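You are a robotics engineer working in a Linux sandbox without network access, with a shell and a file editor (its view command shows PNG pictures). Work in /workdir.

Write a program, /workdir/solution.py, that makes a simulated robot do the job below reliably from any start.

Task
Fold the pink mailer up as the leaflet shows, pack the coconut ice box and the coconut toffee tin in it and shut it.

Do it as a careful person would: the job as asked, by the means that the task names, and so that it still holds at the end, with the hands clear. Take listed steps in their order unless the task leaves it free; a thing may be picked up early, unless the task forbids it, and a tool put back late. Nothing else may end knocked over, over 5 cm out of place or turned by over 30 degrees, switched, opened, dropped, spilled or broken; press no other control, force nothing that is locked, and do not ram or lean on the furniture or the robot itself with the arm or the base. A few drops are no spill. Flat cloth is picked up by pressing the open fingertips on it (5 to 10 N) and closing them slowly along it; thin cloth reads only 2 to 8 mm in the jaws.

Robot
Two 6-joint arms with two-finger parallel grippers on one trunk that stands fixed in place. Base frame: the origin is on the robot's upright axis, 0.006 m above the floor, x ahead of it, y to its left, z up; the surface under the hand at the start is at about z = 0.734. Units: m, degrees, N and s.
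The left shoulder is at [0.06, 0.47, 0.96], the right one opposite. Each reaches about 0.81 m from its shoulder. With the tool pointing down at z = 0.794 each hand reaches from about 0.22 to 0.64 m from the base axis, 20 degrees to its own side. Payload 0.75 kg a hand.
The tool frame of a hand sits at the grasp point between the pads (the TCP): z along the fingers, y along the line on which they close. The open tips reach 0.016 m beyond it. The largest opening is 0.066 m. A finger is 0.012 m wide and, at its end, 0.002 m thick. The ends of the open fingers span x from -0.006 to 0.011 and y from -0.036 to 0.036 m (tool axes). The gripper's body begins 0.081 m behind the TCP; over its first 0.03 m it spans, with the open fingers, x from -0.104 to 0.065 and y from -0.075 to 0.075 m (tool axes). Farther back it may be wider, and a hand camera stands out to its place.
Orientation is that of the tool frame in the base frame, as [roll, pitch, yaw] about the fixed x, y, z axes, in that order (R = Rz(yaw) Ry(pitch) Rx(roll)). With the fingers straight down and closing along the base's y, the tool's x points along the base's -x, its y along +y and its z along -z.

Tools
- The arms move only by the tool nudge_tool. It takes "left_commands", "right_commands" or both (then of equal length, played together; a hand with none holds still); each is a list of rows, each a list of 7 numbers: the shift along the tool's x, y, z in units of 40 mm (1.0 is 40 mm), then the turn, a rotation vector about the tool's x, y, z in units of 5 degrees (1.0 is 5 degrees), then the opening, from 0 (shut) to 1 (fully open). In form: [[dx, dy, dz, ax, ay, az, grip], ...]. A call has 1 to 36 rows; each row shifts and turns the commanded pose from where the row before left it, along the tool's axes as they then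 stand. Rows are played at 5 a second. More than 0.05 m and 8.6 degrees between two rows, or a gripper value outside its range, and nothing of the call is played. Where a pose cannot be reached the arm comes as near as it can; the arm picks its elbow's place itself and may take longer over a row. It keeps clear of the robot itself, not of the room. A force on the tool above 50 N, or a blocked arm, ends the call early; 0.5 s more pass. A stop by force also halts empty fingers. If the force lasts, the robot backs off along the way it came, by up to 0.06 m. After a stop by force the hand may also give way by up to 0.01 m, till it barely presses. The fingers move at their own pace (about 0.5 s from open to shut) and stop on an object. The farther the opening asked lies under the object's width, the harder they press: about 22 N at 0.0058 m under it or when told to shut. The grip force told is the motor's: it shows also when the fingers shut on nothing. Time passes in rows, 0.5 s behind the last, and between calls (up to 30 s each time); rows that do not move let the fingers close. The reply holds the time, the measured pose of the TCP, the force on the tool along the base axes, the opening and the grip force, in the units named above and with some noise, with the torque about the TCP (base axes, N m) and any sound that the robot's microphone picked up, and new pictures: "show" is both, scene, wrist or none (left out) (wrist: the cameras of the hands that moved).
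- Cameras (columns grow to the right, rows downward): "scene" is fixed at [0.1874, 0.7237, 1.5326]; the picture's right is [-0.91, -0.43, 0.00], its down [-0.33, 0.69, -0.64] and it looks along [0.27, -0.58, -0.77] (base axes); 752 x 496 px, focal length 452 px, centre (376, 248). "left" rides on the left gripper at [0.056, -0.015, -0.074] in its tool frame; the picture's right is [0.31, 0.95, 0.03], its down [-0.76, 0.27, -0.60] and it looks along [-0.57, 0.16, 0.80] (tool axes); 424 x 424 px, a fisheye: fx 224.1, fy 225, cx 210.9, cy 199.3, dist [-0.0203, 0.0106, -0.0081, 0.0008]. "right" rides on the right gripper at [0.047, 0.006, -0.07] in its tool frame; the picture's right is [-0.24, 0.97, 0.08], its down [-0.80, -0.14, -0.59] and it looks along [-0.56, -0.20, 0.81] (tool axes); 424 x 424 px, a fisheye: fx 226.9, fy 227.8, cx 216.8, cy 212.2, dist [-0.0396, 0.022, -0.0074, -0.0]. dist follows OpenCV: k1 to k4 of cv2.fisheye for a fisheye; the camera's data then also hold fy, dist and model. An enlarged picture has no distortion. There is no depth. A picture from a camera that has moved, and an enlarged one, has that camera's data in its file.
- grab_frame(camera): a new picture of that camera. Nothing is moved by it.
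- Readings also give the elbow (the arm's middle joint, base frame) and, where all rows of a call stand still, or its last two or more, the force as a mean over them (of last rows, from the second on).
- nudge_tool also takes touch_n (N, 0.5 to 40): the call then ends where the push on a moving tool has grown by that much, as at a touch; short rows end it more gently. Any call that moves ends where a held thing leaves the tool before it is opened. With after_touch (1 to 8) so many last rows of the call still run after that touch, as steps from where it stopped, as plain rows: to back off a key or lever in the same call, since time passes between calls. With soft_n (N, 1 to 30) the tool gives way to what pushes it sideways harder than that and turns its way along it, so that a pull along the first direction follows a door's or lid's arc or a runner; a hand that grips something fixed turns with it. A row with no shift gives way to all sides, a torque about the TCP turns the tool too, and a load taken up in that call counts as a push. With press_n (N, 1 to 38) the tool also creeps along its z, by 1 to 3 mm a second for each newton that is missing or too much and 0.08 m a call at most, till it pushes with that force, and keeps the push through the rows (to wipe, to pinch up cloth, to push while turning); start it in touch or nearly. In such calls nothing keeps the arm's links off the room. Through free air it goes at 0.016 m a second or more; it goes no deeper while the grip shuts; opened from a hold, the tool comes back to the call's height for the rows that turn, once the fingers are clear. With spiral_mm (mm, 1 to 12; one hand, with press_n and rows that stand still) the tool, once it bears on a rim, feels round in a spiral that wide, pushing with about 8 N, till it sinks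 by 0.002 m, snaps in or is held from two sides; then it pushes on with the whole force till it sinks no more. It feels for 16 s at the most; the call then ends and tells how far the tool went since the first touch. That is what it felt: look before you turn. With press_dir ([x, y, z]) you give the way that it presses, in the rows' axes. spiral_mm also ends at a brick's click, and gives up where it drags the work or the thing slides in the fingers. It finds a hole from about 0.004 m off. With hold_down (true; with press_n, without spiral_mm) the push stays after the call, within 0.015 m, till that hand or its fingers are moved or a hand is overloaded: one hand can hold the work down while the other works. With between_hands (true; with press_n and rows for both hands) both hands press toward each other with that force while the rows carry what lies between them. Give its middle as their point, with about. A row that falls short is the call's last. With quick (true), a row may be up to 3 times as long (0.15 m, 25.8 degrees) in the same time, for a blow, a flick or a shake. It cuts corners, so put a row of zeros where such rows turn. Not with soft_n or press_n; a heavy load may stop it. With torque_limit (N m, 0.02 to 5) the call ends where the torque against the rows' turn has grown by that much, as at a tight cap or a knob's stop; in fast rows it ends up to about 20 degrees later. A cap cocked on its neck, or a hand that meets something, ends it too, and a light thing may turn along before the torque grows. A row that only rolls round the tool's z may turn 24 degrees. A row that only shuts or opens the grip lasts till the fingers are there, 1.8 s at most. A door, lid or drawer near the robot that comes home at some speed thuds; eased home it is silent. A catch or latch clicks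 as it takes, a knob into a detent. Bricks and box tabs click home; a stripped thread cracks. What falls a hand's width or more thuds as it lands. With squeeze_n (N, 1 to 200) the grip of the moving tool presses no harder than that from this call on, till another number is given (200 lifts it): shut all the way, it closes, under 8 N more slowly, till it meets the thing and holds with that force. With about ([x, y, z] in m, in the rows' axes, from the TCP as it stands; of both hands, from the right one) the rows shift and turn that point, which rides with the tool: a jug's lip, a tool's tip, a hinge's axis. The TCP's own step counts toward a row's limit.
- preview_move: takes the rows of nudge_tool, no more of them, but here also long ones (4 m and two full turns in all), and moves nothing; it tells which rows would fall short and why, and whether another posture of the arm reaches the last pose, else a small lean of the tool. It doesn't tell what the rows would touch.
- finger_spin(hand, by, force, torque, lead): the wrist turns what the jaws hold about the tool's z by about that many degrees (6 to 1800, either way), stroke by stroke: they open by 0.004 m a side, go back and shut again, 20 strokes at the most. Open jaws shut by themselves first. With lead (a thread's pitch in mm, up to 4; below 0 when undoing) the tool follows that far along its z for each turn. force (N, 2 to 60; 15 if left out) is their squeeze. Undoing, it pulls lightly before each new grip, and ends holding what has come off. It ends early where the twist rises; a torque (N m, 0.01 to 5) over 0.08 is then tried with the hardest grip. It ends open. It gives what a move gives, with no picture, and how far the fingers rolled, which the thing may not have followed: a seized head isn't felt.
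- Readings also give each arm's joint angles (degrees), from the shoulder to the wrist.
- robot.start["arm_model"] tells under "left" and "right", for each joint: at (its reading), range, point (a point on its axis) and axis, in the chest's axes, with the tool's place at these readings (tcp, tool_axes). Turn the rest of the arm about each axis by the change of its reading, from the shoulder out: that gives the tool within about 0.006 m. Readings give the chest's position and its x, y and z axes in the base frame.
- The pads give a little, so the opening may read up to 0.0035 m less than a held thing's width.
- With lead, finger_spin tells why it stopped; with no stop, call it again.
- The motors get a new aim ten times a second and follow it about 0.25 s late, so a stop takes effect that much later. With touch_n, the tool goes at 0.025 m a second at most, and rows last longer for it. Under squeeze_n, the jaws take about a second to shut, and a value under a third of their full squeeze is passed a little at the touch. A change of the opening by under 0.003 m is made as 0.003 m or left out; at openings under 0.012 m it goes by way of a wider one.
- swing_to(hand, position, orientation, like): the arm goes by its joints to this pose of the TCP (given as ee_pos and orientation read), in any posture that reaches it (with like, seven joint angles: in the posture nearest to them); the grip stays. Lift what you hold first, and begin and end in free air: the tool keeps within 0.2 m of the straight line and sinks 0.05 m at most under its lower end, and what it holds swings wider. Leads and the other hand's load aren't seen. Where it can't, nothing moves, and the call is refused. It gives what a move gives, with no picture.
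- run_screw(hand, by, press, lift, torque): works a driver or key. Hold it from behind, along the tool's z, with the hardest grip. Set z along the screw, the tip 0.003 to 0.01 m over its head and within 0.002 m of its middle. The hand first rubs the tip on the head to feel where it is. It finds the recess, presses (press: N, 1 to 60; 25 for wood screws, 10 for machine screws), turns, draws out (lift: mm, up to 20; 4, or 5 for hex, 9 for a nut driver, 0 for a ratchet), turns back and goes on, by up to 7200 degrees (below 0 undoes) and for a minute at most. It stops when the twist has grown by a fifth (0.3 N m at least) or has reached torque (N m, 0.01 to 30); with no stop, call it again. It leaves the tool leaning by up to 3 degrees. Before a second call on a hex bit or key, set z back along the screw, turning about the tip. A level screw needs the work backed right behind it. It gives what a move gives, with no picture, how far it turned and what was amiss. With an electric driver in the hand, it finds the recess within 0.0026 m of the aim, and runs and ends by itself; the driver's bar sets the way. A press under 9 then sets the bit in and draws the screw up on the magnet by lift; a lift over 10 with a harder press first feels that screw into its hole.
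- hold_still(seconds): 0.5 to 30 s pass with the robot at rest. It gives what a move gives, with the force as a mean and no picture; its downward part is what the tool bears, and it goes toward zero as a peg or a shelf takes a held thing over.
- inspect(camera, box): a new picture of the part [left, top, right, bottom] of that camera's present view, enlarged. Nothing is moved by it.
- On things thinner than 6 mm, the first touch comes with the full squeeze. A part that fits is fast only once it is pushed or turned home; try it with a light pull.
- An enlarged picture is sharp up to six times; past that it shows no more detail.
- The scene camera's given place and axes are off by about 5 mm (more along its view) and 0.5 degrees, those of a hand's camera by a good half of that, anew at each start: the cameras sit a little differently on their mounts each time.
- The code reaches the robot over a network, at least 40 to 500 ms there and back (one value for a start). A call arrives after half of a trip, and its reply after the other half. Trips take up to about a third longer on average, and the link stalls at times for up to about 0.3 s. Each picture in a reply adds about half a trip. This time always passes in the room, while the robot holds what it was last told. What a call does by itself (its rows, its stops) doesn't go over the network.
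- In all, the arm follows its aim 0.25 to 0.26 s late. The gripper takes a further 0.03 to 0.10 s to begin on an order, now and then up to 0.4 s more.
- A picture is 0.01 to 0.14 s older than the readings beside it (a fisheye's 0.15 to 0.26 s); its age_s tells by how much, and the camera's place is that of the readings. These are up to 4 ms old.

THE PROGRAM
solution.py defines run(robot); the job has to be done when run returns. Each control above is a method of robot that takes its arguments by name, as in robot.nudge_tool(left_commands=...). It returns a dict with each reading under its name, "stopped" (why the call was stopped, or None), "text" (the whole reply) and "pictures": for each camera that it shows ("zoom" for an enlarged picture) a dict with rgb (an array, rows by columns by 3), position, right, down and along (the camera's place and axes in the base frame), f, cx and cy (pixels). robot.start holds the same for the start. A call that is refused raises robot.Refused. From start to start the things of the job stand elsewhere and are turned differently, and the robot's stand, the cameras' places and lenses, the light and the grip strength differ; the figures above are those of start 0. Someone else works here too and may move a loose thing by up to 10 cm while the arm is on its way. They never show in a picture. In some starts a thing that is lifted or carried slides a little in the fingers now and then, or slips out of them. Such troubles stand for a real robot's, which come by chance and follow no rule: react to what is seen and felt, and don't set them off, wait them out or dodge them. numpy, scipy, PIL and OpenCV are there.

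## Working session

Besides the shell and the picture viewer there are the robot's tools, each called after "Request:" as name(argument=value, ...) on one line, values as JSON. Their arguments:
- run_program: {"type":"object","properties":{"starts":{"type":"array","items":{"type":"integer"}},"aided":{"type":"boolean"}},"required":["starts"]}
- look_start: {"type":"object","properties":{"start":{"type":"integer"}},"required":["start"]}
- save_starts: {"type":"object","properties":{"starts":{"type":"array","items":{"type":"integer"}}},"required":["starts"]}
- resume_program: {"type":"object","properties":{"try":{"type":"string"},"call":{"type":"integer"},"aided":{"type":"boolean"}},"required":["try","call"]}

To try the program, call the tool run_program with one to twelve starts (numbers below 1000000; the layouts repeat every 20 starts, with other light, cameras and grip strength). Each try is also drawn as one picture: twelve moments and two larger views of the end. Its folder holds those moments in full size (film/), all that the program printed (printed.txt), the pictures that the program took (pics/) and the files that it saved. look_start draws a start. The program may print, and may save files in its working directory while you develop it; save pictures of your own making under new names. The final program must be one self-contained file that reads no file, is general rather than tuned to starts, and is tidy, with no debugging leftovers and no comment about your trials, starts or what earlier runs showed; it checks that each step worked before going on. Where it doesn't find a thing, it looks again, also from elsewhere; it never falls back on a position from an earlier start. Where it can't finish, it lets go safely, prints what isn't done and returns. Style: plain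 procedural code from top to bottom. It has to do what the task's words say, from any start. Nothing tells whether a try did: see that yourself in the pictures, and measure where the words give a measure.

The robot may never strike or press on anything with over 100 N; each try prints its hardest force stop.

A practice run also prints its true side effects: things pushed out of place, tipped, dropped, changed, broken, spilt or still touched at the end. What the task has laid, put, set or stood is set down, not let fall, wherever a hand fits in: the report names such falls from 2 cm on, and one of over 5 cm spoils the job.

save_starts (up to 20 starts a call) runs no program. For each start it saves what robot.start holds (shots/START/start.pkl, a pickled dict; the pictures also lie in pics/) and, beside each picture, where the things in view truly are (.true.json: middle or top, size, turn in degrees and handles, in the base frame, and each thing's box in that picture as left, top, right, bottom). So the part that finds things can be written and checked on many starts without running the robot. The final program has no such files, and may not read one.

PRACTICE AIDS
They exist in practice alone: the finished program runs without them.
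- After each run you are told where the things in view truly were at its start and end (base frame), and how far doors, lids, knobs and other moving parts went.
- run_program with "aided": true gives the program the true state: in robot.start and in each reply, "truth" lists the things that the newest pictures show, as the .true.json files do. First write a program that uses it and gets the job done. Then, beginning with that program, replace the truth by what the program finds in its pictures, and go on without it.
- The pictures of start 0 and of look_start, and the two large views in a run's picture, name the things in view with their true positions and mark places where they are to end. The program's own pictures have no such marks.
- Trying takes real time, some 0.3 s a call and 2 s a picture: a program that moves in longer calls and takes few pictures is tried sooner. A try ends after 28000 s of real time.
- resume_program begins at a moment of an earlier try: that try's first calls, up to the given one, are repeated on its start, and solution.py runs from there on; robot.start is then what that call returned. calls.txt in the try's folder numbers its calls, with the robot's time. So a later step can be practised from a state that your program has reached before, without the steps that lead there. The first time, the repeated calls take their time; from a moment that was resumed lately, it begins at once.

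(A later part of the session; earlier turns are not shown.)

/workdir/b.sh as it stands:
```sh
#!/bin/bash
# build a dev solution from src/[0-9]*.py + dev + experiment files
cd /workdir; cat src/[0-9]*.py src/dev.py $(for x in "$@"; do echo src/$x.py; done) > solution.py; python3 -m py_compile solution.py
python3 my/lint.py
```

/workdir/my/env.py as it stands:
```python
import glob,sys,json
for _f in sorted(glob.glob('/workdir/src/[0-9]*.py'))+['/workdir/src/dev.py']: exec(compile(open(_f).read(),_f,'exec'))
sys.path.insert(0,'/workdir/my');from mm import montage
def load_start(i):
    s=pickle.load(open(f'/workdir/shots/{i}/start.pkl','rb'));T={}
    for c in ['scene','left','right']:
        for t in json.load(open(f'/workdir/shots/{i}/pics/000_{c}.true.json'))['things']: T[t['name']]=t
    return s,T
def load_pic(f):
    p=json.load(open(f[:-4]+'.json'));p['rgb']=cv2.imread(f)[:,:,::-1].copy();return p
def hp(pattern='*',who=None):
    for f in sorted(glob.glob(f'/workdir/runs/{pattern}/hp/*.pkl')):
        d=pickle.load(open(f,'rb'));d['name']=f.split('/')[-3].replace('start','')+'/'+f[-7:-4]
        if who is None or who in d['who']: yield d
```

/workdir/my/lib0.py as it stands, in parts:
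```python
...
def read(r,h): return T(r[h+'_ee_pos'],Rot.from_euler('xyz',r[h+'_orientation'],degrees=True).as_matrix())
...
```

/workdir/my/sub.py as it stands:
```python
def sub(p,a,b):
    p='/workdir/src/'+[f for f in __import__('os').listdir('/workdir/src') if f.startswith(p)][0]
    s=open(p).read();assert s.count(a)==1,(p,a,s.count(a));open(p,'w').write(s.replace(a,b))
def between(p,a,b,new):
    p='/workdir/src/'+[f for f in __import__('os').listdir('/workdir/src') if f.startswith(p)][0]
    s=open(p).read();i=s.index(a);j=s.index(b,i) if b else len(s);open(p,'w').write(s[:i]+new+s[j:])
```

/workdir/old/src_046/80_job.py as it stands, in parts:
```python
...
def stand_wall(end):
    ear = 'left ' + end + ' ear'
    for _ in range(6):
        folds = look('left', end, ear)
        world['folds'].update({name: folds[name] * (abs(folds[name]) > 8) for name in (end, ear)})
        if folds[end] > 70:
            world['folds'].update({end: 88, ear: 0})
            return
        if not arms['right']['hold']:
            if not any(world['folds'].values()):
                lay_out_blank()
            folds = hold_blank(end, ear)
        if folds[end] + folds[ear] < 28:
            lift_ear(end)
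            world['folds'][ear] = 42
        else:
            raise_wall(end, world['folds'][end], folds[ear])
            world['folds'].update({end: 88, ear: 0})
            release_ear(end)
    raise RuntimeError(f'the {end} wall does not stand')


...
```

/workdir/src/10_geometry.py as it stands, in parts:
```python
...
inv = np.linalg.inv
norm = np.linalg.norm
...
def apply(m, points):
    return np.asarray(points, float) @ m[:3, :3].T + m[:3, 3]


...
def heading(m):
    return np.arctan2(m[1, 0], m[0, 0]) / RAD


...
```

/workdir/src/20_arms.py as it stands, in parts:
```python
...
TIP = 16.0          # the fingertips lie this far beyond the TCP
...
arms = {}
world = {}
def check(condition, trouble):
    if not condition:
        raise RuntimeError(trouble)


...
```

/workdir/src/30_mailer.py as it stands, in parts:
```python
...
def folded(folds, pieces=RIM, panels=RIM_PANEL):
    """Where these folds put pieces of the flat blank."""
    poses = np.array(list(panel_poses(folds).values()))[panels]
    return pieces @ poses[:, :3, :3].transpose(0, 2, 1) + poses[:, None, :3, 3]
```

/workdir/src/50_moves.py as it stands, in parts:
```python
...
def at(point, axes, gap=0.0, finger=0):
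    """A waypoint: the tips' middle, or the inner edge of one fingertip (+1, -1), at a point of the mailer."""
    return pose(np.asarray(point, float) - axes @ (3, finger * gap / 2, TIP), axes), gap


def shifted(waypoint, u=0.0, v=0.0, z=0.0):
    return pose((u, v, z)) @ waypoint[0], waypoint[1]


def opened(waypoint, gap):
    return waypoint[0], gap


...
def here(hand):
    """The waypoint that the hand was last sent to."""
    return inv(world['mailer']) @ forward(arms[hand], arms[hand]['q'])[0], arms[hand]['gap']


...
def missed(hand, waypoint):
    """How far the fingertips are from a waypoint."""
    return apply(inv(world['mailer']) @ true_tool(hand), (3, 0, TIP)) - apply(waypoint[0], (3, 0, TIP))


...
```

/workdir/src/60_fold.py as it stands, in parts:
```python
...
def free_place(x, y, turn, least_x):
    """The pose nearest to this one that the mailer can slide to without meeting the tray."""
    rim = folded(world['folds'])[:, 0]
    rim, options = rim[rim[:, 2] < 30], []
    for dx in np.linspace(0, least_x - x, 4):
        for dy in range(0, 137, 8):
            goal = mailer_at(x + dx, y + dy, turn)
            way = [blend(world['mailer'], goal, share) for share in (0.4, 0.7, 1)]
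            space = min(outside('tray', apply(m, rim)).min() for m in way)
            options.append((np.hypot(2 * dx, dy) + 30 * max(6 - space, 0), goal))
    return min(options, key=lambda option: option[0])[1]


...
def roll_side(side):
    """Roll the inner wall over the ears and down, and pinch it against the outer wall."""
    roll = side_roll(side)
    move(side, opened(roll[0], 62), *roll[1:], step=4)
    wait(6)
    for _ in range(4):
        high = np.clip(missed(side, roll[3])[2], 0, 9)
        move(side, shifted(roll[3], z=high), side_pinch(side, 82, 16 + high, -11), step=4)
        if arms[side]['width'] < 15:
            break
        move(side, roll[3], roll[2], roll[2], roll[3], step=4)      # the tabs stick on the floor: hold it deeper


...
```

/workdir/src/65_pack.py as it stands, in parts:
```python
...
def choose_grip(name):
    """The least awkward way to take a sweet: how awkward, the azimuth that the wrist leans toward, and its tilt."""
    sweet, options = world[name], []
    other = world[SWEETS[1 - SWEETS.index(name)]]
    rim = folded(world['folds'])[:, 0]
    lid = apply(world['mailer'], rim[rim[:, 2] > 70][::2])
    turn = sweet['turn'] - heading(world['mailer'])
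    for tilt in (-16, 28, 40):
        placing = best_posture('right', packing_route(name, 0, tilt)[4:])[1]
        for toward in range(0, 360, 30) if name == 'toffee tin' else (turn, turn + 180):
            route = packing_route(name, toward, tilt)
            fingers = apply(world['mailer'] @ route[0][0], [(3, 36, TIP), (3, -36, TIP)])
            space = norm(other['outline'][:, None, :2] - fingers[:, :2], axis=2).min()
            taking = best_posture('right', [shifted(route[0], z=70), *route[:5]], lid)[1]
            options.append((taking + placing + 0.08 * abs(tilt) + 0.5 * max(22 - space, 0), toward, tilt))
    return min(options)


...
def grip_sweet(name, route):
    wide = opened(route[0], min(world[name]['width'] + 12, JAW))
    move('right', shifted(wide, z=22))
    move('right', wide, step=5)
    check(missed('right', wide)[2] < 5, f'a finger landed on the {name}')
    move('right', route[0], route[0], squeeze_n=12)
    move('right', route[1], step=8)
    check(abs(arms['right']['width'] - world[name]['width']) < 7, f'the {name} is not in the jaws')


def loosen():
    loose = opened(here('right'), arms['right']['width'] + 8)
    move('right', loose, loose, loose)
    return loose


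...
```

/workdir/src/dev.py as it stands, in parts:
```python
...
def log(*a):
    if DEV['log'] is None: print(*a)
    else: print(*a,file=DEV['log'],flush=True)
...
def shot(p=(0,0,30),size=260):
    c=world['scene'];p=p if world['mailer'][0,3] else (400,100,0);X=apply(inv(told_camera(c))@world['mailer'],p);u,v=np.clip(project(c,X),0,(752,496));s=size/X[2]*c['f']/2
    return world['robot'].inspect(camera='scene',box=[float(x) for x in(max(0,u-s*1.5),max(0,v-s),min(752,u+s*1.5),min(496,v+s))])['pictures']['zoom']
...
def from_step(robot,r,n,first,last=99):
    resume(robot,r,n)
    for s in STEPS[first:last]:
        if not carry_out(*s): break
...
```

Request:
resume_program(try="081_start95", call=430, aided=true)

```text
start 95: the program ran to its end; ended at 952 s after 50 calls; force stops 0; side effects: none; picture: runs/083_start95/film.png
truly, at the start (base frame, m): pink mailer middle [0.343, 0.15, 0.743], turned -91.0 degrees; coconut ice box middle [0.406, -0.207, 0.755], turned -69.0 degrees; pink mailer inside top [0.347, 0.15, 0.745], turned -91.0 degrees; coconut toffee tin middle [0.499, -0.217, 0.755], turned 11.0 degrees; black sweets tray middle [0.451, -0.225, 0.748], turned 87.0 degrees; pink mailer right inner wall middle [0.34, -0.034, 0.743], turned to 0.0 degrees (shut 90.0, open 0.0); pink mailer right wall top middle [0.341, 0.0, 0.743], turned to 0.0 degrees (shut 90.0, open 0.0); pink mailer front wall middle [0.255, 0.151, 0.743], turned to 0.0 degrees (shut 90.0, open 0.0); pink mailer right outer wall middle [0.341, 0.035, 0.743], turned to -0.0 degrees (shut 90.0, open 0.0); pink mailer right front ear middle [0.255, 0.046, 0.743], turned to -0.0 degrees (shut 90.0, open 0.0); pink mailer right back ear middle [0.428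, 0.043, 0.743], turned to 0.0 degrees (shut 90.0, open 0.0); pink mailer left front ear middle [0.258, 0.256, 0.743], turned to -0.0 degrees (shut 90.0, open 0.0); pink mailer right lid wing middle [0.516, 0.052, 0.743], turned to 0.0 degrees (shut 90.0, open 0.0); pink mailer left outer wall middle [0.345, 0.265, 0.743], turned to -0.0 degrees (shut 90.0, open 0.0); pink mailer back wall middle [0.431, 0.148, 0.743], turned to -0.0 degrees (shut 90.0, open 0.0); pink mailer left wall top middle [0.345, 0.3, 0.743], turned to 0.0 degrees (shut 90.0, open 0.0)
truly, at the end (base frame, m): pink mailer middle [0.344, 0.053, 0.743], turned -85.0 degrees; coconut ice box middle [0.345, 0.09, 0.754], turned -171.0 degrees; pink mailer inside top [0.348, 0.054, 0.745], turned -85.0 degrees; coconut toffee tin middle [0.355, 0.026, 0.754], turned 38.0 degrees; pink mailer tuck flap middle [0.401, 0.059, 0.944], turned to -0.0 degrees (shut 90.0, open 0.0); pink mailer right lid wing middle [0.409, -0.036, 0.862], turned to 1.4 degrees (shut 90.0, open 0.0); pink mailer right wall top middle [0.351, -0.026, 0.806], turned to 91.2 degrees (shut 90.0, open 0.0); pink mailer lid middle [0.401, 0.059, 0.861], turned to 0.2 degrees (shut 90.0, open 0.0); pink mailer right front ear middle [0.32, -0.029, 0.774], turned to 89.5 degrees (shut 90.0, open 0.0); pink mailer right outer wall middle [0.352, -0.03, 0.775], turned to 89.6 degrees (shut 90.0, open 0.0); pink mailer right inner wall middle [0.351, -0.023, 0.775], turned to 88.1 degrees (shut 90.0, open 0.0); pink mailer right back ear middle [0.383, -0.023, 0.774], turned to 89.5 degrees (shut 90.0, open 0.0); pink mailer front wall middle [0.287, 0.048, 0.775], turned to 89.7 degrees (shut 90.0, open 0.0); pink mailer left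 lid wing middle [0.392, 0.154, 0.862], turned to 0.0 degrees (shut 90.0, open 0.0); pink mailer back wall middle [0.4, 0.059, 0.775], turned to 89.4 degrees (shut 90.0, open 0.0); pink mailer left wall top middle [0.336, 0.133, 0.806], turned to 91.0 degrees (shut 90.0, open 0.0)
truly, parts that move: pink mailer right inner wall turns from 90 (shut) to 0 (open) degrees: 0 at the start, 0 to 110.4 on the way, 88.1 at the end; pink mailer right wall top turns from 90 (shut) to 0 (open) degrees: 0 at the start, -0.1 to 94.6 on the way, 91.2 at the end; pink mailer front wall turns from 90 (shut) to 0 (open) degrees: 0 at the start, 0 to 145.8 on the way, 89.7 at the end; pink mailer right outer wall turns from 90 (shut) to 0 (open) degrees: -0 at the start, -0.3 to 90.5 on the way, 89.6 at the end; pink mailer right front ear turns from 90 (shut) to 0 (open) degrees: -0 at the start, -20.7 to 162.8 on the way, 89.5 at the end; pink mailer right back ear turns from 90 (shut) to 0 (open) degrees: 0 at the start, -23.1 to 151.9 on the way, 89.5 at the end; pink mailer left front ear turns from 90 (shut) to 0 (open) degrees: -0 at the start, -37 to 159.5 on the way, 89.5 at the end; pink mailer right lid wing turns from 90 (shut) to 0 (open) degrees: 0 at the start, 0 to 1.9 on the way, 1.4 at the end
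```

```bash
cd /workdir; ./T 95 445 470; ./P 083_start95 450 475 4 400 "zoom|right"
```

```text
445 hover_over r [127 -280 82] e[0 0 0] F[1 0 2] w65.8
SW 447 [('ice', [4.0, 30.0, 12.0], 5, 0), ('tof', [126.0, -282.0, 14.0], 5, 0)]
FIND 447 toffee tin [496.6 -219.8 761.2] in mailer [127.5 -282.1] turn -5 w 55.4 q 1.00
448 grip_sweet r [128 -282 34] e[1 -2 1] F[2 0 2] w65.8
449 grip_sweet r [128 -282 12] e[1 -2 0] F[0 0 2] w65.8
450 grip_sweet r [128 -282 12] e[1 -2 -1] F[2 3 3] w52.1
451 grip_sweet r [128 -282 42] e[1 -2 0] F[0 0 -4] w52.1
453 move_sweet r [-20 -150 60] e[1 0 0] F[-2 -5 0] w52.1
  T454  LI=88
SW 454 [('ice', [4.0, 30.0, 12.0], 5, 0), ('tof', [-22.0, -149.0, 62.0], 35, 0)]
455 move_sweet r [-20 -12 110] e[1 0 1] F[-3 -7 -1] w52.1
SW 456 [('ice', [4.0, 30.0, 12.0], 5, 0), ('tof', [-20.0, -10.0, 114.0], 35, 0)]
SW 458 [('ice', [4.0, 30.0, 12.0], 5, 0), ('tof', [-20.0, -10.0, 114.0], 35, 0)]
GLANCE 458 True before [0.1 -0.1 -0.6] after [2.8 -2.2 -0.5] moved [2.7 -2.2 0.1]
459 lower_sweet r [2 -26 31] e[-1 0 1] F[-4 -8 1] w52.1
  T460  LFE=90 LO=90
SW 460 [('ice', [4.0, 30.0, 12.0], 5, 0), ('tof', [2.0, -26.0, 34.0], 32, 10)]
461 lower_sweet r [2 -27 17] e[-1 1 0] F[-1 0 1] w52.1
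  T462  LBE=90
SW 462 [('ice', [5.0, 34.0, 12.0], 3, 0), ('tof', [2.0, -26.0, 18.0], 32, 10)]
463 lower_sweet r [7 -27 17] e[0 1 1] F[-5 -9 0] w52.1
SW 464 [('ice', [5.0, 35.0, 12.0], 3, 0), ('tof', [8.0, -26.0, 20.0], 32, 10)]
465 loosen r [7 -27 17] e[0 1 1] F[-3 -8 1] w60.1
  T466 @344,53,5
SW 466 [('ice', [4.0, 37.0, 12.0], 4, 0), ('tof', [9.0, -28.0, 12.0], 33, 0)]
467 move_sweet r [7 -22 42] e[0 0 1] F[1 1 -2] w60.1
SW 468 [('ice', [4.0, 37.0, 12.0], 4, 0), ('tof', [9.0, -28.0, 12.0], 33, 0)]
469 move_sweet r [-20 -12 110] e[0 2 -1] F[1 0 -3] w60.1
SW 470 [('ice', [4.0, 37.0, 12.0], 4, 0), ('tof', [9.0, -28.0, 12.0], 33, 0)]
[454, 456, 458, 460, 462, 464, 466, 468, 470, 472]
```

View /workdir/my/a.png

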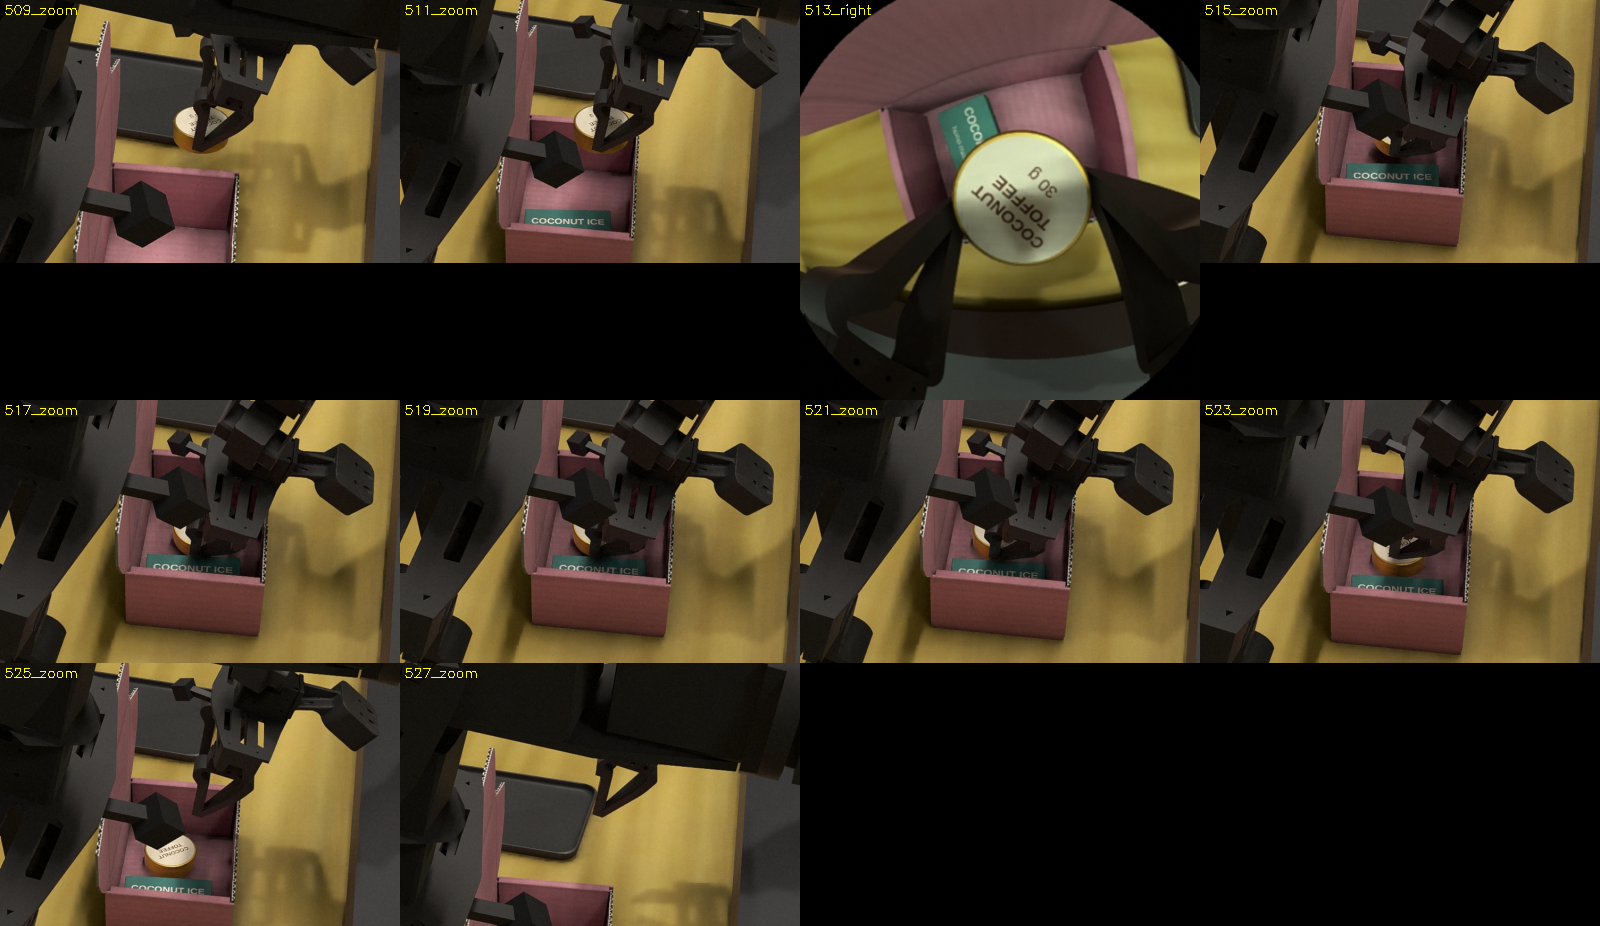

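```bash
cd /workdir; cat > my/t17.py <<'E'
exec(open('/workdir/my/env.py').read())
for run in sorted(glob.glob('/workdir/runs/0[4-9]*_start*')):
    if run.split('/')[-1]<(sys.argv[1] if len(sys.argv)>1 else '047'): continue
    S={};size={}
    for f in sorted(glob.glob(run+'/hp/*.pkl')):
        if f[-7:-4]<'330': continue
        d=pickle.load(open(f,'rb'))
        for n in('coconut ice box','coconut toffee tin'):
            if n in d['fresh'] and 'pink mailer' in d['fresh']:
                t=d['things'][n];q=apply(inv(d['M']),1000*np.array(t['centre']));size[n[8]]=sorted(round(1000*x) for x in t['size'][:2])
                if norm(q[:2])<90 and q[2]<30:
                    ph='a' if 'pack' in d['who'] and not ('coconut toffee tin' in d['fresh'] and norm((apply(inv(d['M']),1000*np.array(d['things']['coconut toffee tin']['centre']))))<70) else 'b' if 'pack' in d['who'] else 'c' if 'bend_tuck' in d['who'] else 'd'
                    if ph=='a' and (n[8],'a') in S: continue
                    S[n[8],ph]=f"{q[0]:3.0f},{q[1]:3.0f}"+(f",{(t['yaw']-heading(d['M'])+90)%180-90:2.0f}" if n[8]=='i' else '')
    if len(S)>3: print(run[14:17],run.split('start')[1],size.get('i'),size['t'][0],'|'.join(S.get(('i',p),' '*10) for p in 'abcd'),' T ','|'.join(S.get(('t',p),' '*7) for p in 'bd'))
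E
python3 my/t17.py
```

```text
047 25 [48, 89] 54   6, 33, 4|  8, 40, 3|  7, 44, 4|  7, 40, 3  T    1,-27|  1,-24
047 27 [50, 93] 55   4, 32, 3|  6, 39, 3|  6, 40, 4|  5, 39, 3  T    4,-28|  4,-28
047 28 [51, 96] 57   5, 34, 4|  5, 35, 4|  5, 35, 4|  4, 35, 4  T    1,-32|  1,-31
047 29 [50, 94] 51   5, 30, 4|  6, 38, 2|  7, 36, 1|  6, 37, 2  T    2,-34|  3,-35
047 30 [51, 95] 55   3, 32, 5|  4, 36, 5|  5, 36, 4|  5, 36, 5  T    4,-29|  5,-30
047 32 [46, 86] 58   5, 34, 4|  5, 36, 4|  3, 37, 4|  3, 37, 4  T    3,-32|  3,-30
048 33 [50, 94] 53   4, 29, 4|  3, 29, 4|  4, 29, 4|  4, 30, 4  T    1,-32|  1,-32
048 35 [45, 85] 53   5, 30, 4|  5, 32, 3|  5, 33, 3|  4, 32, 3  T    3,-31|  2,-30
048 36 [52, 97] 59   2, 32, 5|  2, 33, 5|  1, 33, 5|  1, 33, 5  T    1,-33| -0,-34
048 37 [46, 86] 58  -0, 30, 6| -1, 33, 8| -0, 33, 7| -1, 34, 8  T    6,-31|  5,-31
048 38 [47, 89] 58   3, 33, 5|  4, 36, 5|  4, 37, 5|  4, 37, 5  T    2,-29|  1,-29
048 39 [45, 84] 54   3, 29, 4|  3, 30, 4|  2, 30, 4|  0, 30, 4  T    1,-31| -1,-30
051 40 [50, 94] 54   3, 30, 4|  3, 30, 4|  2, 31, 4|  1, 31, 5  T    3,-33| -0,-33
051 41 [52, 97] 51   3, 27, 3|  4, 31, 3|  3, 31, 4|  4, 31, 4  T    2,-32|  1,-33
051 42 [44, 83] 58  -2, 31, 9| -1, 34, 9| -3, 34,10| -4, 36,10  T    1,-27| -1,-28
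051 43 [45, 85] 58   4, 30, 3|  3, 31, 4|  2, 30, 3|  2, 30, 3  T    0,-33| -2,-33
051 44 [47, 89] 56   5, 31, 3|  5, 34, 3|  5, 33, 3|  6, 34, 3  T    3,-31|  4,-31
051 46 [48, 90] 57   5, 31, 5|  6, 35, 4|  5, 35, 5|  6, 34, 4  T    3,-33|  6,-21
052 45 [48, 89] 54   4, 29, 1|  4, 29, 1|  4, 29, 1|  4, 30, 1  T    0,-31| -1,-30
052 47 [50, 93] 55   1, 30, 3|  1, 30, 3|  0, 30, 4|  1, 30, 3  T    1,-33|  1,-33
052 49 [50, 94] 51   5, 29, 4|  5, 29, 4|  4, 29, 4|  4, 29, 4  T   -2,-34| -2,-33
052 50 [51, 95] 55   1, 32, 5|  1, 32, 5|  1, 32, 4|  0, 32, 4  T    0,-34| -2,-34
052 51 [46, 87] 52   5, 29, 3|  6, 33, 4|  4, 33, 3|  4, 34, 4  T    3,-29|  2,-29
054 52 [46, 86] 58   3, 30, 4|  5, 37, 4|  5, 37, 4|  5, 37, 5  T    3,-30|  3,-30
054 53 [50, 94] 53   6, 29, 4|  6, 33, 4|  5, 33, 5|  4, 32, 4  T    3,-29|  1,-30
054 54 [46, 87] 51   2, 29, 3|  2, 31, 3|  3, 31, 3|  4, 31, 3  T   -0,-31|  1,-31
054 55 [45, 85] 53   6, 34, 4|  7, 35, 4|  8, 35, 3|  7, 36, 3  T    4,-27|  2,-27
054 66 [48, 90] 57   3, 32, 6|  5, 35, 6|  4, 35, 6|  5, 35, 6  T    4,-30|  4,-28
070 56 [52, 97] 59  -0, 32, 4|  1, 32, 4|  2, 34, 4| -0, 34, 5  T    4,-36|  3,-36
070 57 [46, 86] 58   2, 32, 6|  2, 36, 6|  2, 37, 6|  3, 36, 7  T    5,-28|  4,-28
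070 58 [47, 89] 58   4, 33, 5|  5, 36, 5|  4, 36, 4|  4, 37, 4  T    3,-28|  2,-28
070 59 [45, 84] 54   5, 29, 3|  6, 33, 2|  3, 33, 3|  4, 33, 2  T    1,-30| -1,-30
070 60 [50, 94] 54   5, 33, 3|  5, 33, 4|  5, 33, 3|  5, 34, 4  T    3,-33|  2,-33
070 61 [52, 97] 51   3, 29, 4|  2, 29, 4|  2, 29, 4|  2, 30, 4  T    0,-34|  0,-33
070 63 [45, 85] 58   4, 31, 4|  5, 32, 4|  3, 32, 3|  2, 32, 4  T    1,-33| -2,-34
073 64 [47, 89] 56   4, 31, 4|  4, 35, 4|  4, 35, 4|  4, 35, 5  T    5,-29|  5,-28
074 62 [44, 83] 58   0, 35, 7|  1, 39, 8|  1, 38, 7|  1, 38, 8  T    2,-27|  2,-28
074 65 [48, 89] 54   4, 28, 3|  6, 34, 3|  5, 33, 3|  5, 33, 3  T   -1,-33| -2,-34
074 67 [50, 93] 55   5, 31, 4|  5, 32, 4|  6, 32, 3|  5, 32, 4  T    5,-32|  3,-31
074 69 [50, 94] 51   2, 30, 4|  3, 34, 5|  3, 34, 4|  3, 34, 4  T    1,-29| -1,-29
074 70 [51, 95] 55   3, 29, 4|  3, 31, 4|  3, 31, 4|  2, 30, 4  T   -0,-30| -1,-30
074 71 [46, 87] 52   6, 30, 3|  5, 31, 3|  5, 33, 3|  5, 32, 3  T    3,-33|  2,-31
074 72 [46, 86] 58   1, 31, 4|  2, 32, 4|  2, 31, 4|  3, 32, 4  T    2,-31|  2,-31
074 73 [50, 94] 53   2, 29, 4|  4, 35, 4|  5, 35, 4|  5, 36, 4  T    1,-29|  1,-28
077 74 [46, 87] 51   3, 29, 3|  4, 33, 3|  4, 33, 4|  5, 34, 4  T    2,-26|  4,-26
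077 75 [45, 85] 53   6, 30, 3|  6, 32, 2|  6, 31, 2|  5, 32, 3  T    3,-29|  2,-27
077 76 [52, 97] 59   2, 32, 5|  3, 39, 4|  3, 41, 5|  3, 42, 6  T    2,-30|  3,-30
077 80 [50, 94] 54   3, 30, 3|  4, 32, 3|  4, 33, 3|  4, 32, 4  T    1,-33| -0,-33
080 86 [48, 90] 57   4, 35, 7|  4, 37, 7|  4, 37, 7|  5, 37, 6  T    6,-29|  5,-29
080 89 [50, 94] 51   3, 30, 4|  4, 35, 5|  5, 35, 5|  5, 36, 4  T    0,-31|  0,-31
080 90 [51, 95] 55   3, 29, 4|  5, 35, 5|  5, 35, 4|  5, 35, 4  T    1,-28|  0,-28
080 92 [46, 86] 58   3, 30, 4|  3, 32, 4|  4, 32, 4|  4, 32, 4  T    2,-29|  2,-27
081 100 [50, 94] 54   6, 32, 5|  6, 35, 3|  7, 35, 3|  7, 36, 3  T   10,-33| 11,-33
081 101 [52, 97] 51   5, 28, 3|  6, 29, 3|  5, 29, 3|  4, 29, 3  T    9,-32|  8,-33
081 103 [45, 85] 58   8, 31, 4| 11, 41, 1|  8, 45, 2|  8, 45, 2  T    9,-27|  5,-28
081 94 [46, 87] 51   4, 29, 6|  4, 30, 6|  4, 31, 5|  3, 30, 6  T    2,-29|  3,-28
081 95 [45, 85] 53   4, 30, 6|  7, 47,-1|  5, 48, 0|  4, 48,-1  T    6,-26|  5,-26
081 96 [52, 97] 59   4, 32, 4|  5, 33, 4|  4, 33, 5|  4, 33, 5  T    9,-37| 10,-36
081 97 [46, 86] 58   3, 34, 7|  4, 37, 4|  3, 37, 5|  4, 37, 5  T    9,-31|  8,-30
081 98 [47, 89] 58   9, 31, 4|  9, 31, 4|  8, 31, 4|  8, 32, 4  T    5,-35|  5,-34
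081 99 [45, 84] 54   8, 30, 3|  7, 32, 2|  8, 32, 2|  7, 34, 2  T    8,-31|  7,-30
```

```bash
cd /workdir; cat > my/e.py <<'E'
exec(open('/workdir/my/sub.py').read())
sub('65','''    loose = opened(here('right'), arms['right']['width'] + 8)
    move('right', loose, loose, loose)
    return loose
''','''    """Open the jaws little by little, so that they do not knock what lies beside them."""
    steps = [opened(here('right'), arms['right']['width'] + more) for more in (1, 1, 4.5, 4.5, 8, 8)]
    move('right', *steps)
    return steps[-1]
''')
E
grep -q "little by little" src/65_pack.py || python3 my/e.py; cat > src/x1.py <<'E'
_mv=move
DROPS=[(-20,-150,60),(-20,-118,110)]
def move(hand,*w,**k):
    _mv(hand,*w,**k)
    if k.get('step')==18 and len(w)==4 and DROPS:
        p=at(DROPS.pop(0),w[-1][0][:3,:3]);_mv(hand,shifted(w[-1],z=apply(p[0],(3,0,TIP))[2]-60),p);_mv(hand,opened(p,66),opened(p,66));_mv(hand,p,p);shot((0,-100,30),400)
def main(robot):
    from_step(robot,'081_start95',430,16,17)
E
./b.sh x1
```

```text
(no output)
```

Request:
resume_program(try="081_start95", call=430, aided=true)

```text
start 95: the program ran to its end; ended at 1108 s after 126 calls; force stops 0; side effects: gift toffee was dropped, not set down; coconut toffee tin was let fall 10 cm into its place; picture: runs/084_start95/film.png
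truly, at the start (base frame, m): pink mailer middle [0.343, 0.15, 0.743], turned -91.0 degrees; coconut ice box middle [0.406, -0.207, 0.755], turned -69.0 degrees; pink mailer inside top [0.347, 0.15, 0.745], turned -91.0 degrees; coconut toffee tin middle [0.499, -0.217, 0.755], turned 11.0 degrees; black sweets tray middle [0.451, -0.225, 0.748], turned 87.0 degrees; pink mailer right inner wall middle [0.34, -0.034, 0.743], turned to 0.0 degrees (shut 90.0, open 0.0); pink mailer right wall top middle [0.341, 0.0, 0.743], turned to 0.0 degrees (shut 90.0, open 0.0); pink mailer front wall middle [0.255, 0.151, 0.743], turned to 0.0 degrees (shut 90.0, open 0.0); pink mailer right outer wall middle [0.341, 0.035, 0.743], turned to -0.0 degrees (shut 90.0, open 0.0); pink mailer right front ear middle [0.255, 0.046, 0.743], turned to -0.0 degrees (shut 90.0, open 0.0); pink mailer right back ear middle [0.428, 0.043, 0.743], turned to 0.0 degrees (shut 90.0, open 0.0); pink mailer left front ear middle [0.258, 0.256, 0.743], turned to -0.0 degrees (shut 90.0, open 0.0); pink mailer right lid wing middle [0.516, 0.052, 0.743], turned to 0.0 degrees (shut 90.0, open 0.0); pink mailer left outer wall middle [0.345, 0.265, 0.743], turned to -0.0 degrees (shut 90.0, open 0.0); pink mailer back wall middle [0.431, 0.148, 0.743], turned to -0.0 degrees (shut 90.0, open 0.0); pink mailer left wall top middle [0.345, 0.3, 0.743], turned to 0.0 degrees (shut 90.0, open 0.0)
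truly, at the end (base frame, m): pink mailer middle [0.346, 0.052, 0.743], turned -83.0 degrees; coconut ice box middle [0.347, 0.082, 0.754], turned -167.0 degrees; pink mailer inside top [0.35, 0.052, 0.745], turned -83.0 degrees; coconut toffee tin middle [0.342, -0.067, 0.751], turned -76.0 degrees; pink mailer left lid wing middle [0.392, 0.154, 0.862], turned to 0.0 degrees (shut 90.0, open 0.0); black sweets tray middle [0.451, -0.225, 0.748], turned 87.0 degrees; pink mailer tuck flap middle [0.406, 0.06, 0.944], turned to -0.0 degrees (shut 90.0, open 0.0); pink mailer left wall top middle [0.336, 0.131, 0.806], turned to 91.0 degrees (shut 90.0, open 0.0); pink mailer left back ear middle [0.367, 0.135, 0.774], turned to 89.5 degrees (shut 90.0, open 0.0); pink mailer left outer wall middle [0.335, 0.135, 0.775], turned to 89.6 degrees (shut 90.0, open 0.0); pink mailer left inner wall middle [0.336, 0.128, 0.775], turned to 88.3 degrees (shut 90.0, open 0.0); pink mailer lid middle [0.404, 0.059, 0.861], turned to -1.0 degrees (shut 90.0, open 0.0)
truly, parts that move: pink mailer right inner wall turns from 90 (shut) to 0 (open) degrees: 0 at the start, 0 to 110.4 on the way, 88.1 at the end; pink mailer right wall top turns from 90 (shut) to 0 (open) degrees: 0 at the start, -0.1 to 94.6 on the way, 91.2 at the end; pink mailer front wall turns from 90 (shut) to 0 (open) degrees: 0 at the start, 0 to 145.8 on the way, 89.7 at the end; pink mailer right outer wall turns from 90 (shut) to 0 (open) degrees: -0 at the start, -0.3 to 90.5 on the way, 89.6 at the end; pink mailer right front ear turns from 90 (shut) to 0 (open) degrees: -0 at the start, -20.7 to 162.8 on the way, 89.5 at the end; pink mailer right back ear turns from 90 (shut) to 0 (open) degrees: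 0 at the start, -23.1 to 151.9 on the way, 89.5 at the end; pink mailer left front ear turns from 90 (shut) to 0 (open) degrees: -0 at the start, -37 to 159.5 on the way, 89.5 at the end; pink mailer right lid wing turns from 90 (shut) to 0 (open) degrees: 0 at the start, -0.7 to 1.9 on the way, -0.7 at the end
Trouble at "pack the coconut toffee tin": the toffee tin slipped out of the jaws.
Trouble at "pack the coconut toffee tin": the toffee tin is not in the jaws.
Trouble at "pack the coconut toffee tin": a finger landed on the toffee tin.
Trouble at "pack the coconut toffee tin": the toffee tin met something on its way.
```

```bash
cd /workdir; ./T 95 450 700 | grep -v "withdraw\|go_and_open" | cut -c1-120 | head -90; ./P '084_start95' 450 700 6 280 "zoom|right"
```

```text
450 grip_sweet r [128 -282 12] e[0 -2 -1] F[-1 -1 0] w52.1
451 grip_sweet r [128 -282 42] e[1 -1 0] F[0 1 -4] w52.1
453 move_sweet r [-20 -150 60] e[2 -1 -1] F[-1 -3 0] w52.1
454 move_sweet r [-20 -150 60] e[2 0 -1] F[-2 -5 1] w52.1
455 move_sweet r [-20 -150 60] e[2 1 -1] F[-2 -3 1] w66.0
456 move_sweet r [-20 -150 60] e[2 1 0] F[-2 -3 0] w0.0
  T457  LI=88
TROUBLE 457 RuntimeError('the toffee tin slipped out of the jaws') ['pack', 'move_sweet', 'check']
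STEP 16 at 466 pack the coconut toffee tin
FIND 474 tray [448.4 -226. 750.7] in mailer [78.9 -283.9] turn -8 w 149.2 q 1.00
FIND 477 toffee tin [338.5 -101.8 761.2] in mailer [-19.5 -150.4] turn -5 w 54.2 q 1.00
481 hover_over r [-20 -150 82] e[0 1 0] F[2 0 2] w65.9
FIND 483 toffee tin [339.5 -101.1 757.7] in mailer [-18.4 -149.9] turn -5 w 55.5 q 1.00
484 grip_sweet r [-18 -150 31] e[-1 1 1] F[1 1 2] w65.9
485 grip_sweet r [-18 -150 9] e[-1 -1 -1] F[-2 -1 1] w65.9
486 grip_sweet r [-18 -150 9] e[0 -2 -2] F[-2 -1 2] w0.0
487 grip_sweet r [-18 -150 39] e[2 1 1] F[0 0 -3] w0.0
TROUBLE 487 RuntimeError('the toffee tin is not in the jaws') ['pack', 'move_sweet', 'grip_sweet', 'check']
STEP 16 at 496 pack the coconut toffee tin
FIND 504 tray [448.7 -225.9 750.7] in mailer [79. -284.2] turn -8 w 149.3 q 1.00
FIND 507 toffee tin [407.1 -78.3 761.2] in mailer [50.8 -133.4] turn -5 w 54.0 q 1.00
509 hover_over r [51 -133 82] e[2 0 1] F[1 0 1] w66.0
FIND 511 toffee tin [408.3 -76.4 757.7] in mailer [52.2 -131.6] turn -5 w 55.7 q 0.86
512 grip_sweet r [52 -132 31] e[4 2 17] F[-3 -6 17] w66.0
513 grip_sweet r [52 -132 9] e[14 7 36] F[-3 -9 25] w66.0
TROUBLE 513 RuntimeError('a finger landed on the toffee tin') ['pack', 'move_sweet', 'grip_sweet', 'check']
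  T514  LBE=90
STEP 16 at 522 pack the coconut toffee tin
  T525 @346,52,7 LFE=90
FIND 530 tray [448.1 -226.2 750.7] in mailer [67.6 -287.7] turn -10 w 149.2 q 1.00
FIND 533 toffee tin [406.7 -78.5 761.2] in mailer [44. -136.2] turn -7 w 53.9 q 1.00
535 hover_over r [44 -136 82] e[3 2 3] F[1 0 1] w66.0
FIND 537 toffee tin [408.7 -76.6 757.7] in mailer [46.2 -134.5] turn -7 w 55.6 q 1.00
538 grip_sweet r [46 -134 31] e[0 -1 1] F[-4 -3 2] w66.0
539 grip_sweet r [46 -134 9] e[0 -1 1] F[-1 -1 1] w66.0
540 grip_sweet r [46 -134 9] e[0 0 0] F[-1 0 2] w51.9
541 grip_sweet r [46 -134 39] e[1 -1 1] F[0 1 -2] w51.9
543 move_sweet r [-20 -150 60] e[-2 0 0] F[-3 -4 2] w51.9
544 move_sweet r [-20 -118 110] e[0 -1 0] F[-3 -4 0] w51.9
! 545 ['heard: thud']
545 move_sweet r [-20 -118 110] e[0 -1 0] F[-2 -4 1] w65.9
546 move_sweet r [-20 -118 110] e[0 2 0] F[0 1 2] w0.0
TROUBLE 547 RuntimeError('the toffee tin met something on its way') ['pack', 'move_sweet', 'check']
[457, 458, 469, 474, 477, 483, 488, 499, 504, 507, 511, 514, 525, 530, 533, 537, 547, 548]
```

```bash
cd /workdir; cat > my/t18.py <<'E'
exec(open('/workdir/my/env.py').read())
out=[]
for run in sorted(glob.glob('/workdir/runs/08[014]*_start*')+glob.glob('/workdir/runs/074*')):
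    for l in open(run+'/log.txt'):
        m=re.match(r'FIND (\d+) (ice box|toffee tin) \[',l)
        if not m: continue
        d=pickle.load(open(f'{run}/hp/{int(m.group(1)):03d}.pkl','rb'))
        if d['who'][-2][0]!='h': continue
        a,w,*_=pickle.load(open(f'{run}/st/{m.group(1)}.pkl','rb'));arms.update(a);world.update(w)
        c=choose_grip(m.group(2));print(run.split('start')[1],m.group(1),m.group(2)[:3],round(c[0],1),round(c[1]),c[2])
E
OMP_NUM_THREADS=1 python3 my/t18.py > my/g0.txt; cat > my/e.py <<'E'
exec(open('/workdir/my/sub.py').read())
sub('65','''    rim = folded(world['folds'])[:, 0]
    lid = apply(world['mailer'], rim[rim[:, 2] > 70][::2])
''','''    rim = folded(world['folds'])[:, 0]
    card = apply(world['mailer'], rim[rim[:, 2] > 45][::2])
''')
sub('65',"*route[:5]], lid)[1]","*route[:5]], card)[1]")
sub('65','''    move('right', shifted(wide, z=22))
    move('right', wide, step=5)
    check(missed('right', wide)[2] < 5, f'a finger landed on the {name}')
''','''    for waypoint, step in ((shifted(wide, z=22), 15), (wide, 5)):
        move('right', waypoint, step=step)
        check(missed('right', waypoint)[2] < 5, f'the fingers do not get down round the {name}')
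''')
sub('80','''    for _ in range(4):
        try:
            step''','''    for _ in range(6):
        try:
            step''')
E
python3 my/e.py; OMP_NUM_THREADS=1 python3 my/t18.py > my/g1.txt; wc -l my/g0.txt; diff my/g0.txt my/g1.txt; grep -h "grip_sweet" runs/0[5-8]*/log.txt | awk '{print}' | grep -E " 3[0-9]\.[0-9 ]\] err" | sed -E 's/.*err \[(.*)\] F.*/\1/' | awk '{print $3}' | sort -n | tail -5
```

```text
46 my/g0.txt
44c44
< 95 483 tof 2.2 30 -16
---
> 95 483 tof 2.2 90 -16
2.
2.4
2.8
3.2
16.9
```

```bash
cd /workdir; ./b.sh; tail -5 solution.py | cut -c1-100; grep -c "def main" solution.py
```

```text
    return r
def hand_picture(hand):
    p=_hp(hand);os.makedirs('hp',exist_ok=True);fresh=DEV.get('fresh',[]);who=[f.name for f in trace
    pickle.dump(dict(pic={k:v for k,v in p.items() if k not in('maps','votes','usable','light')},han
    return p
1
```

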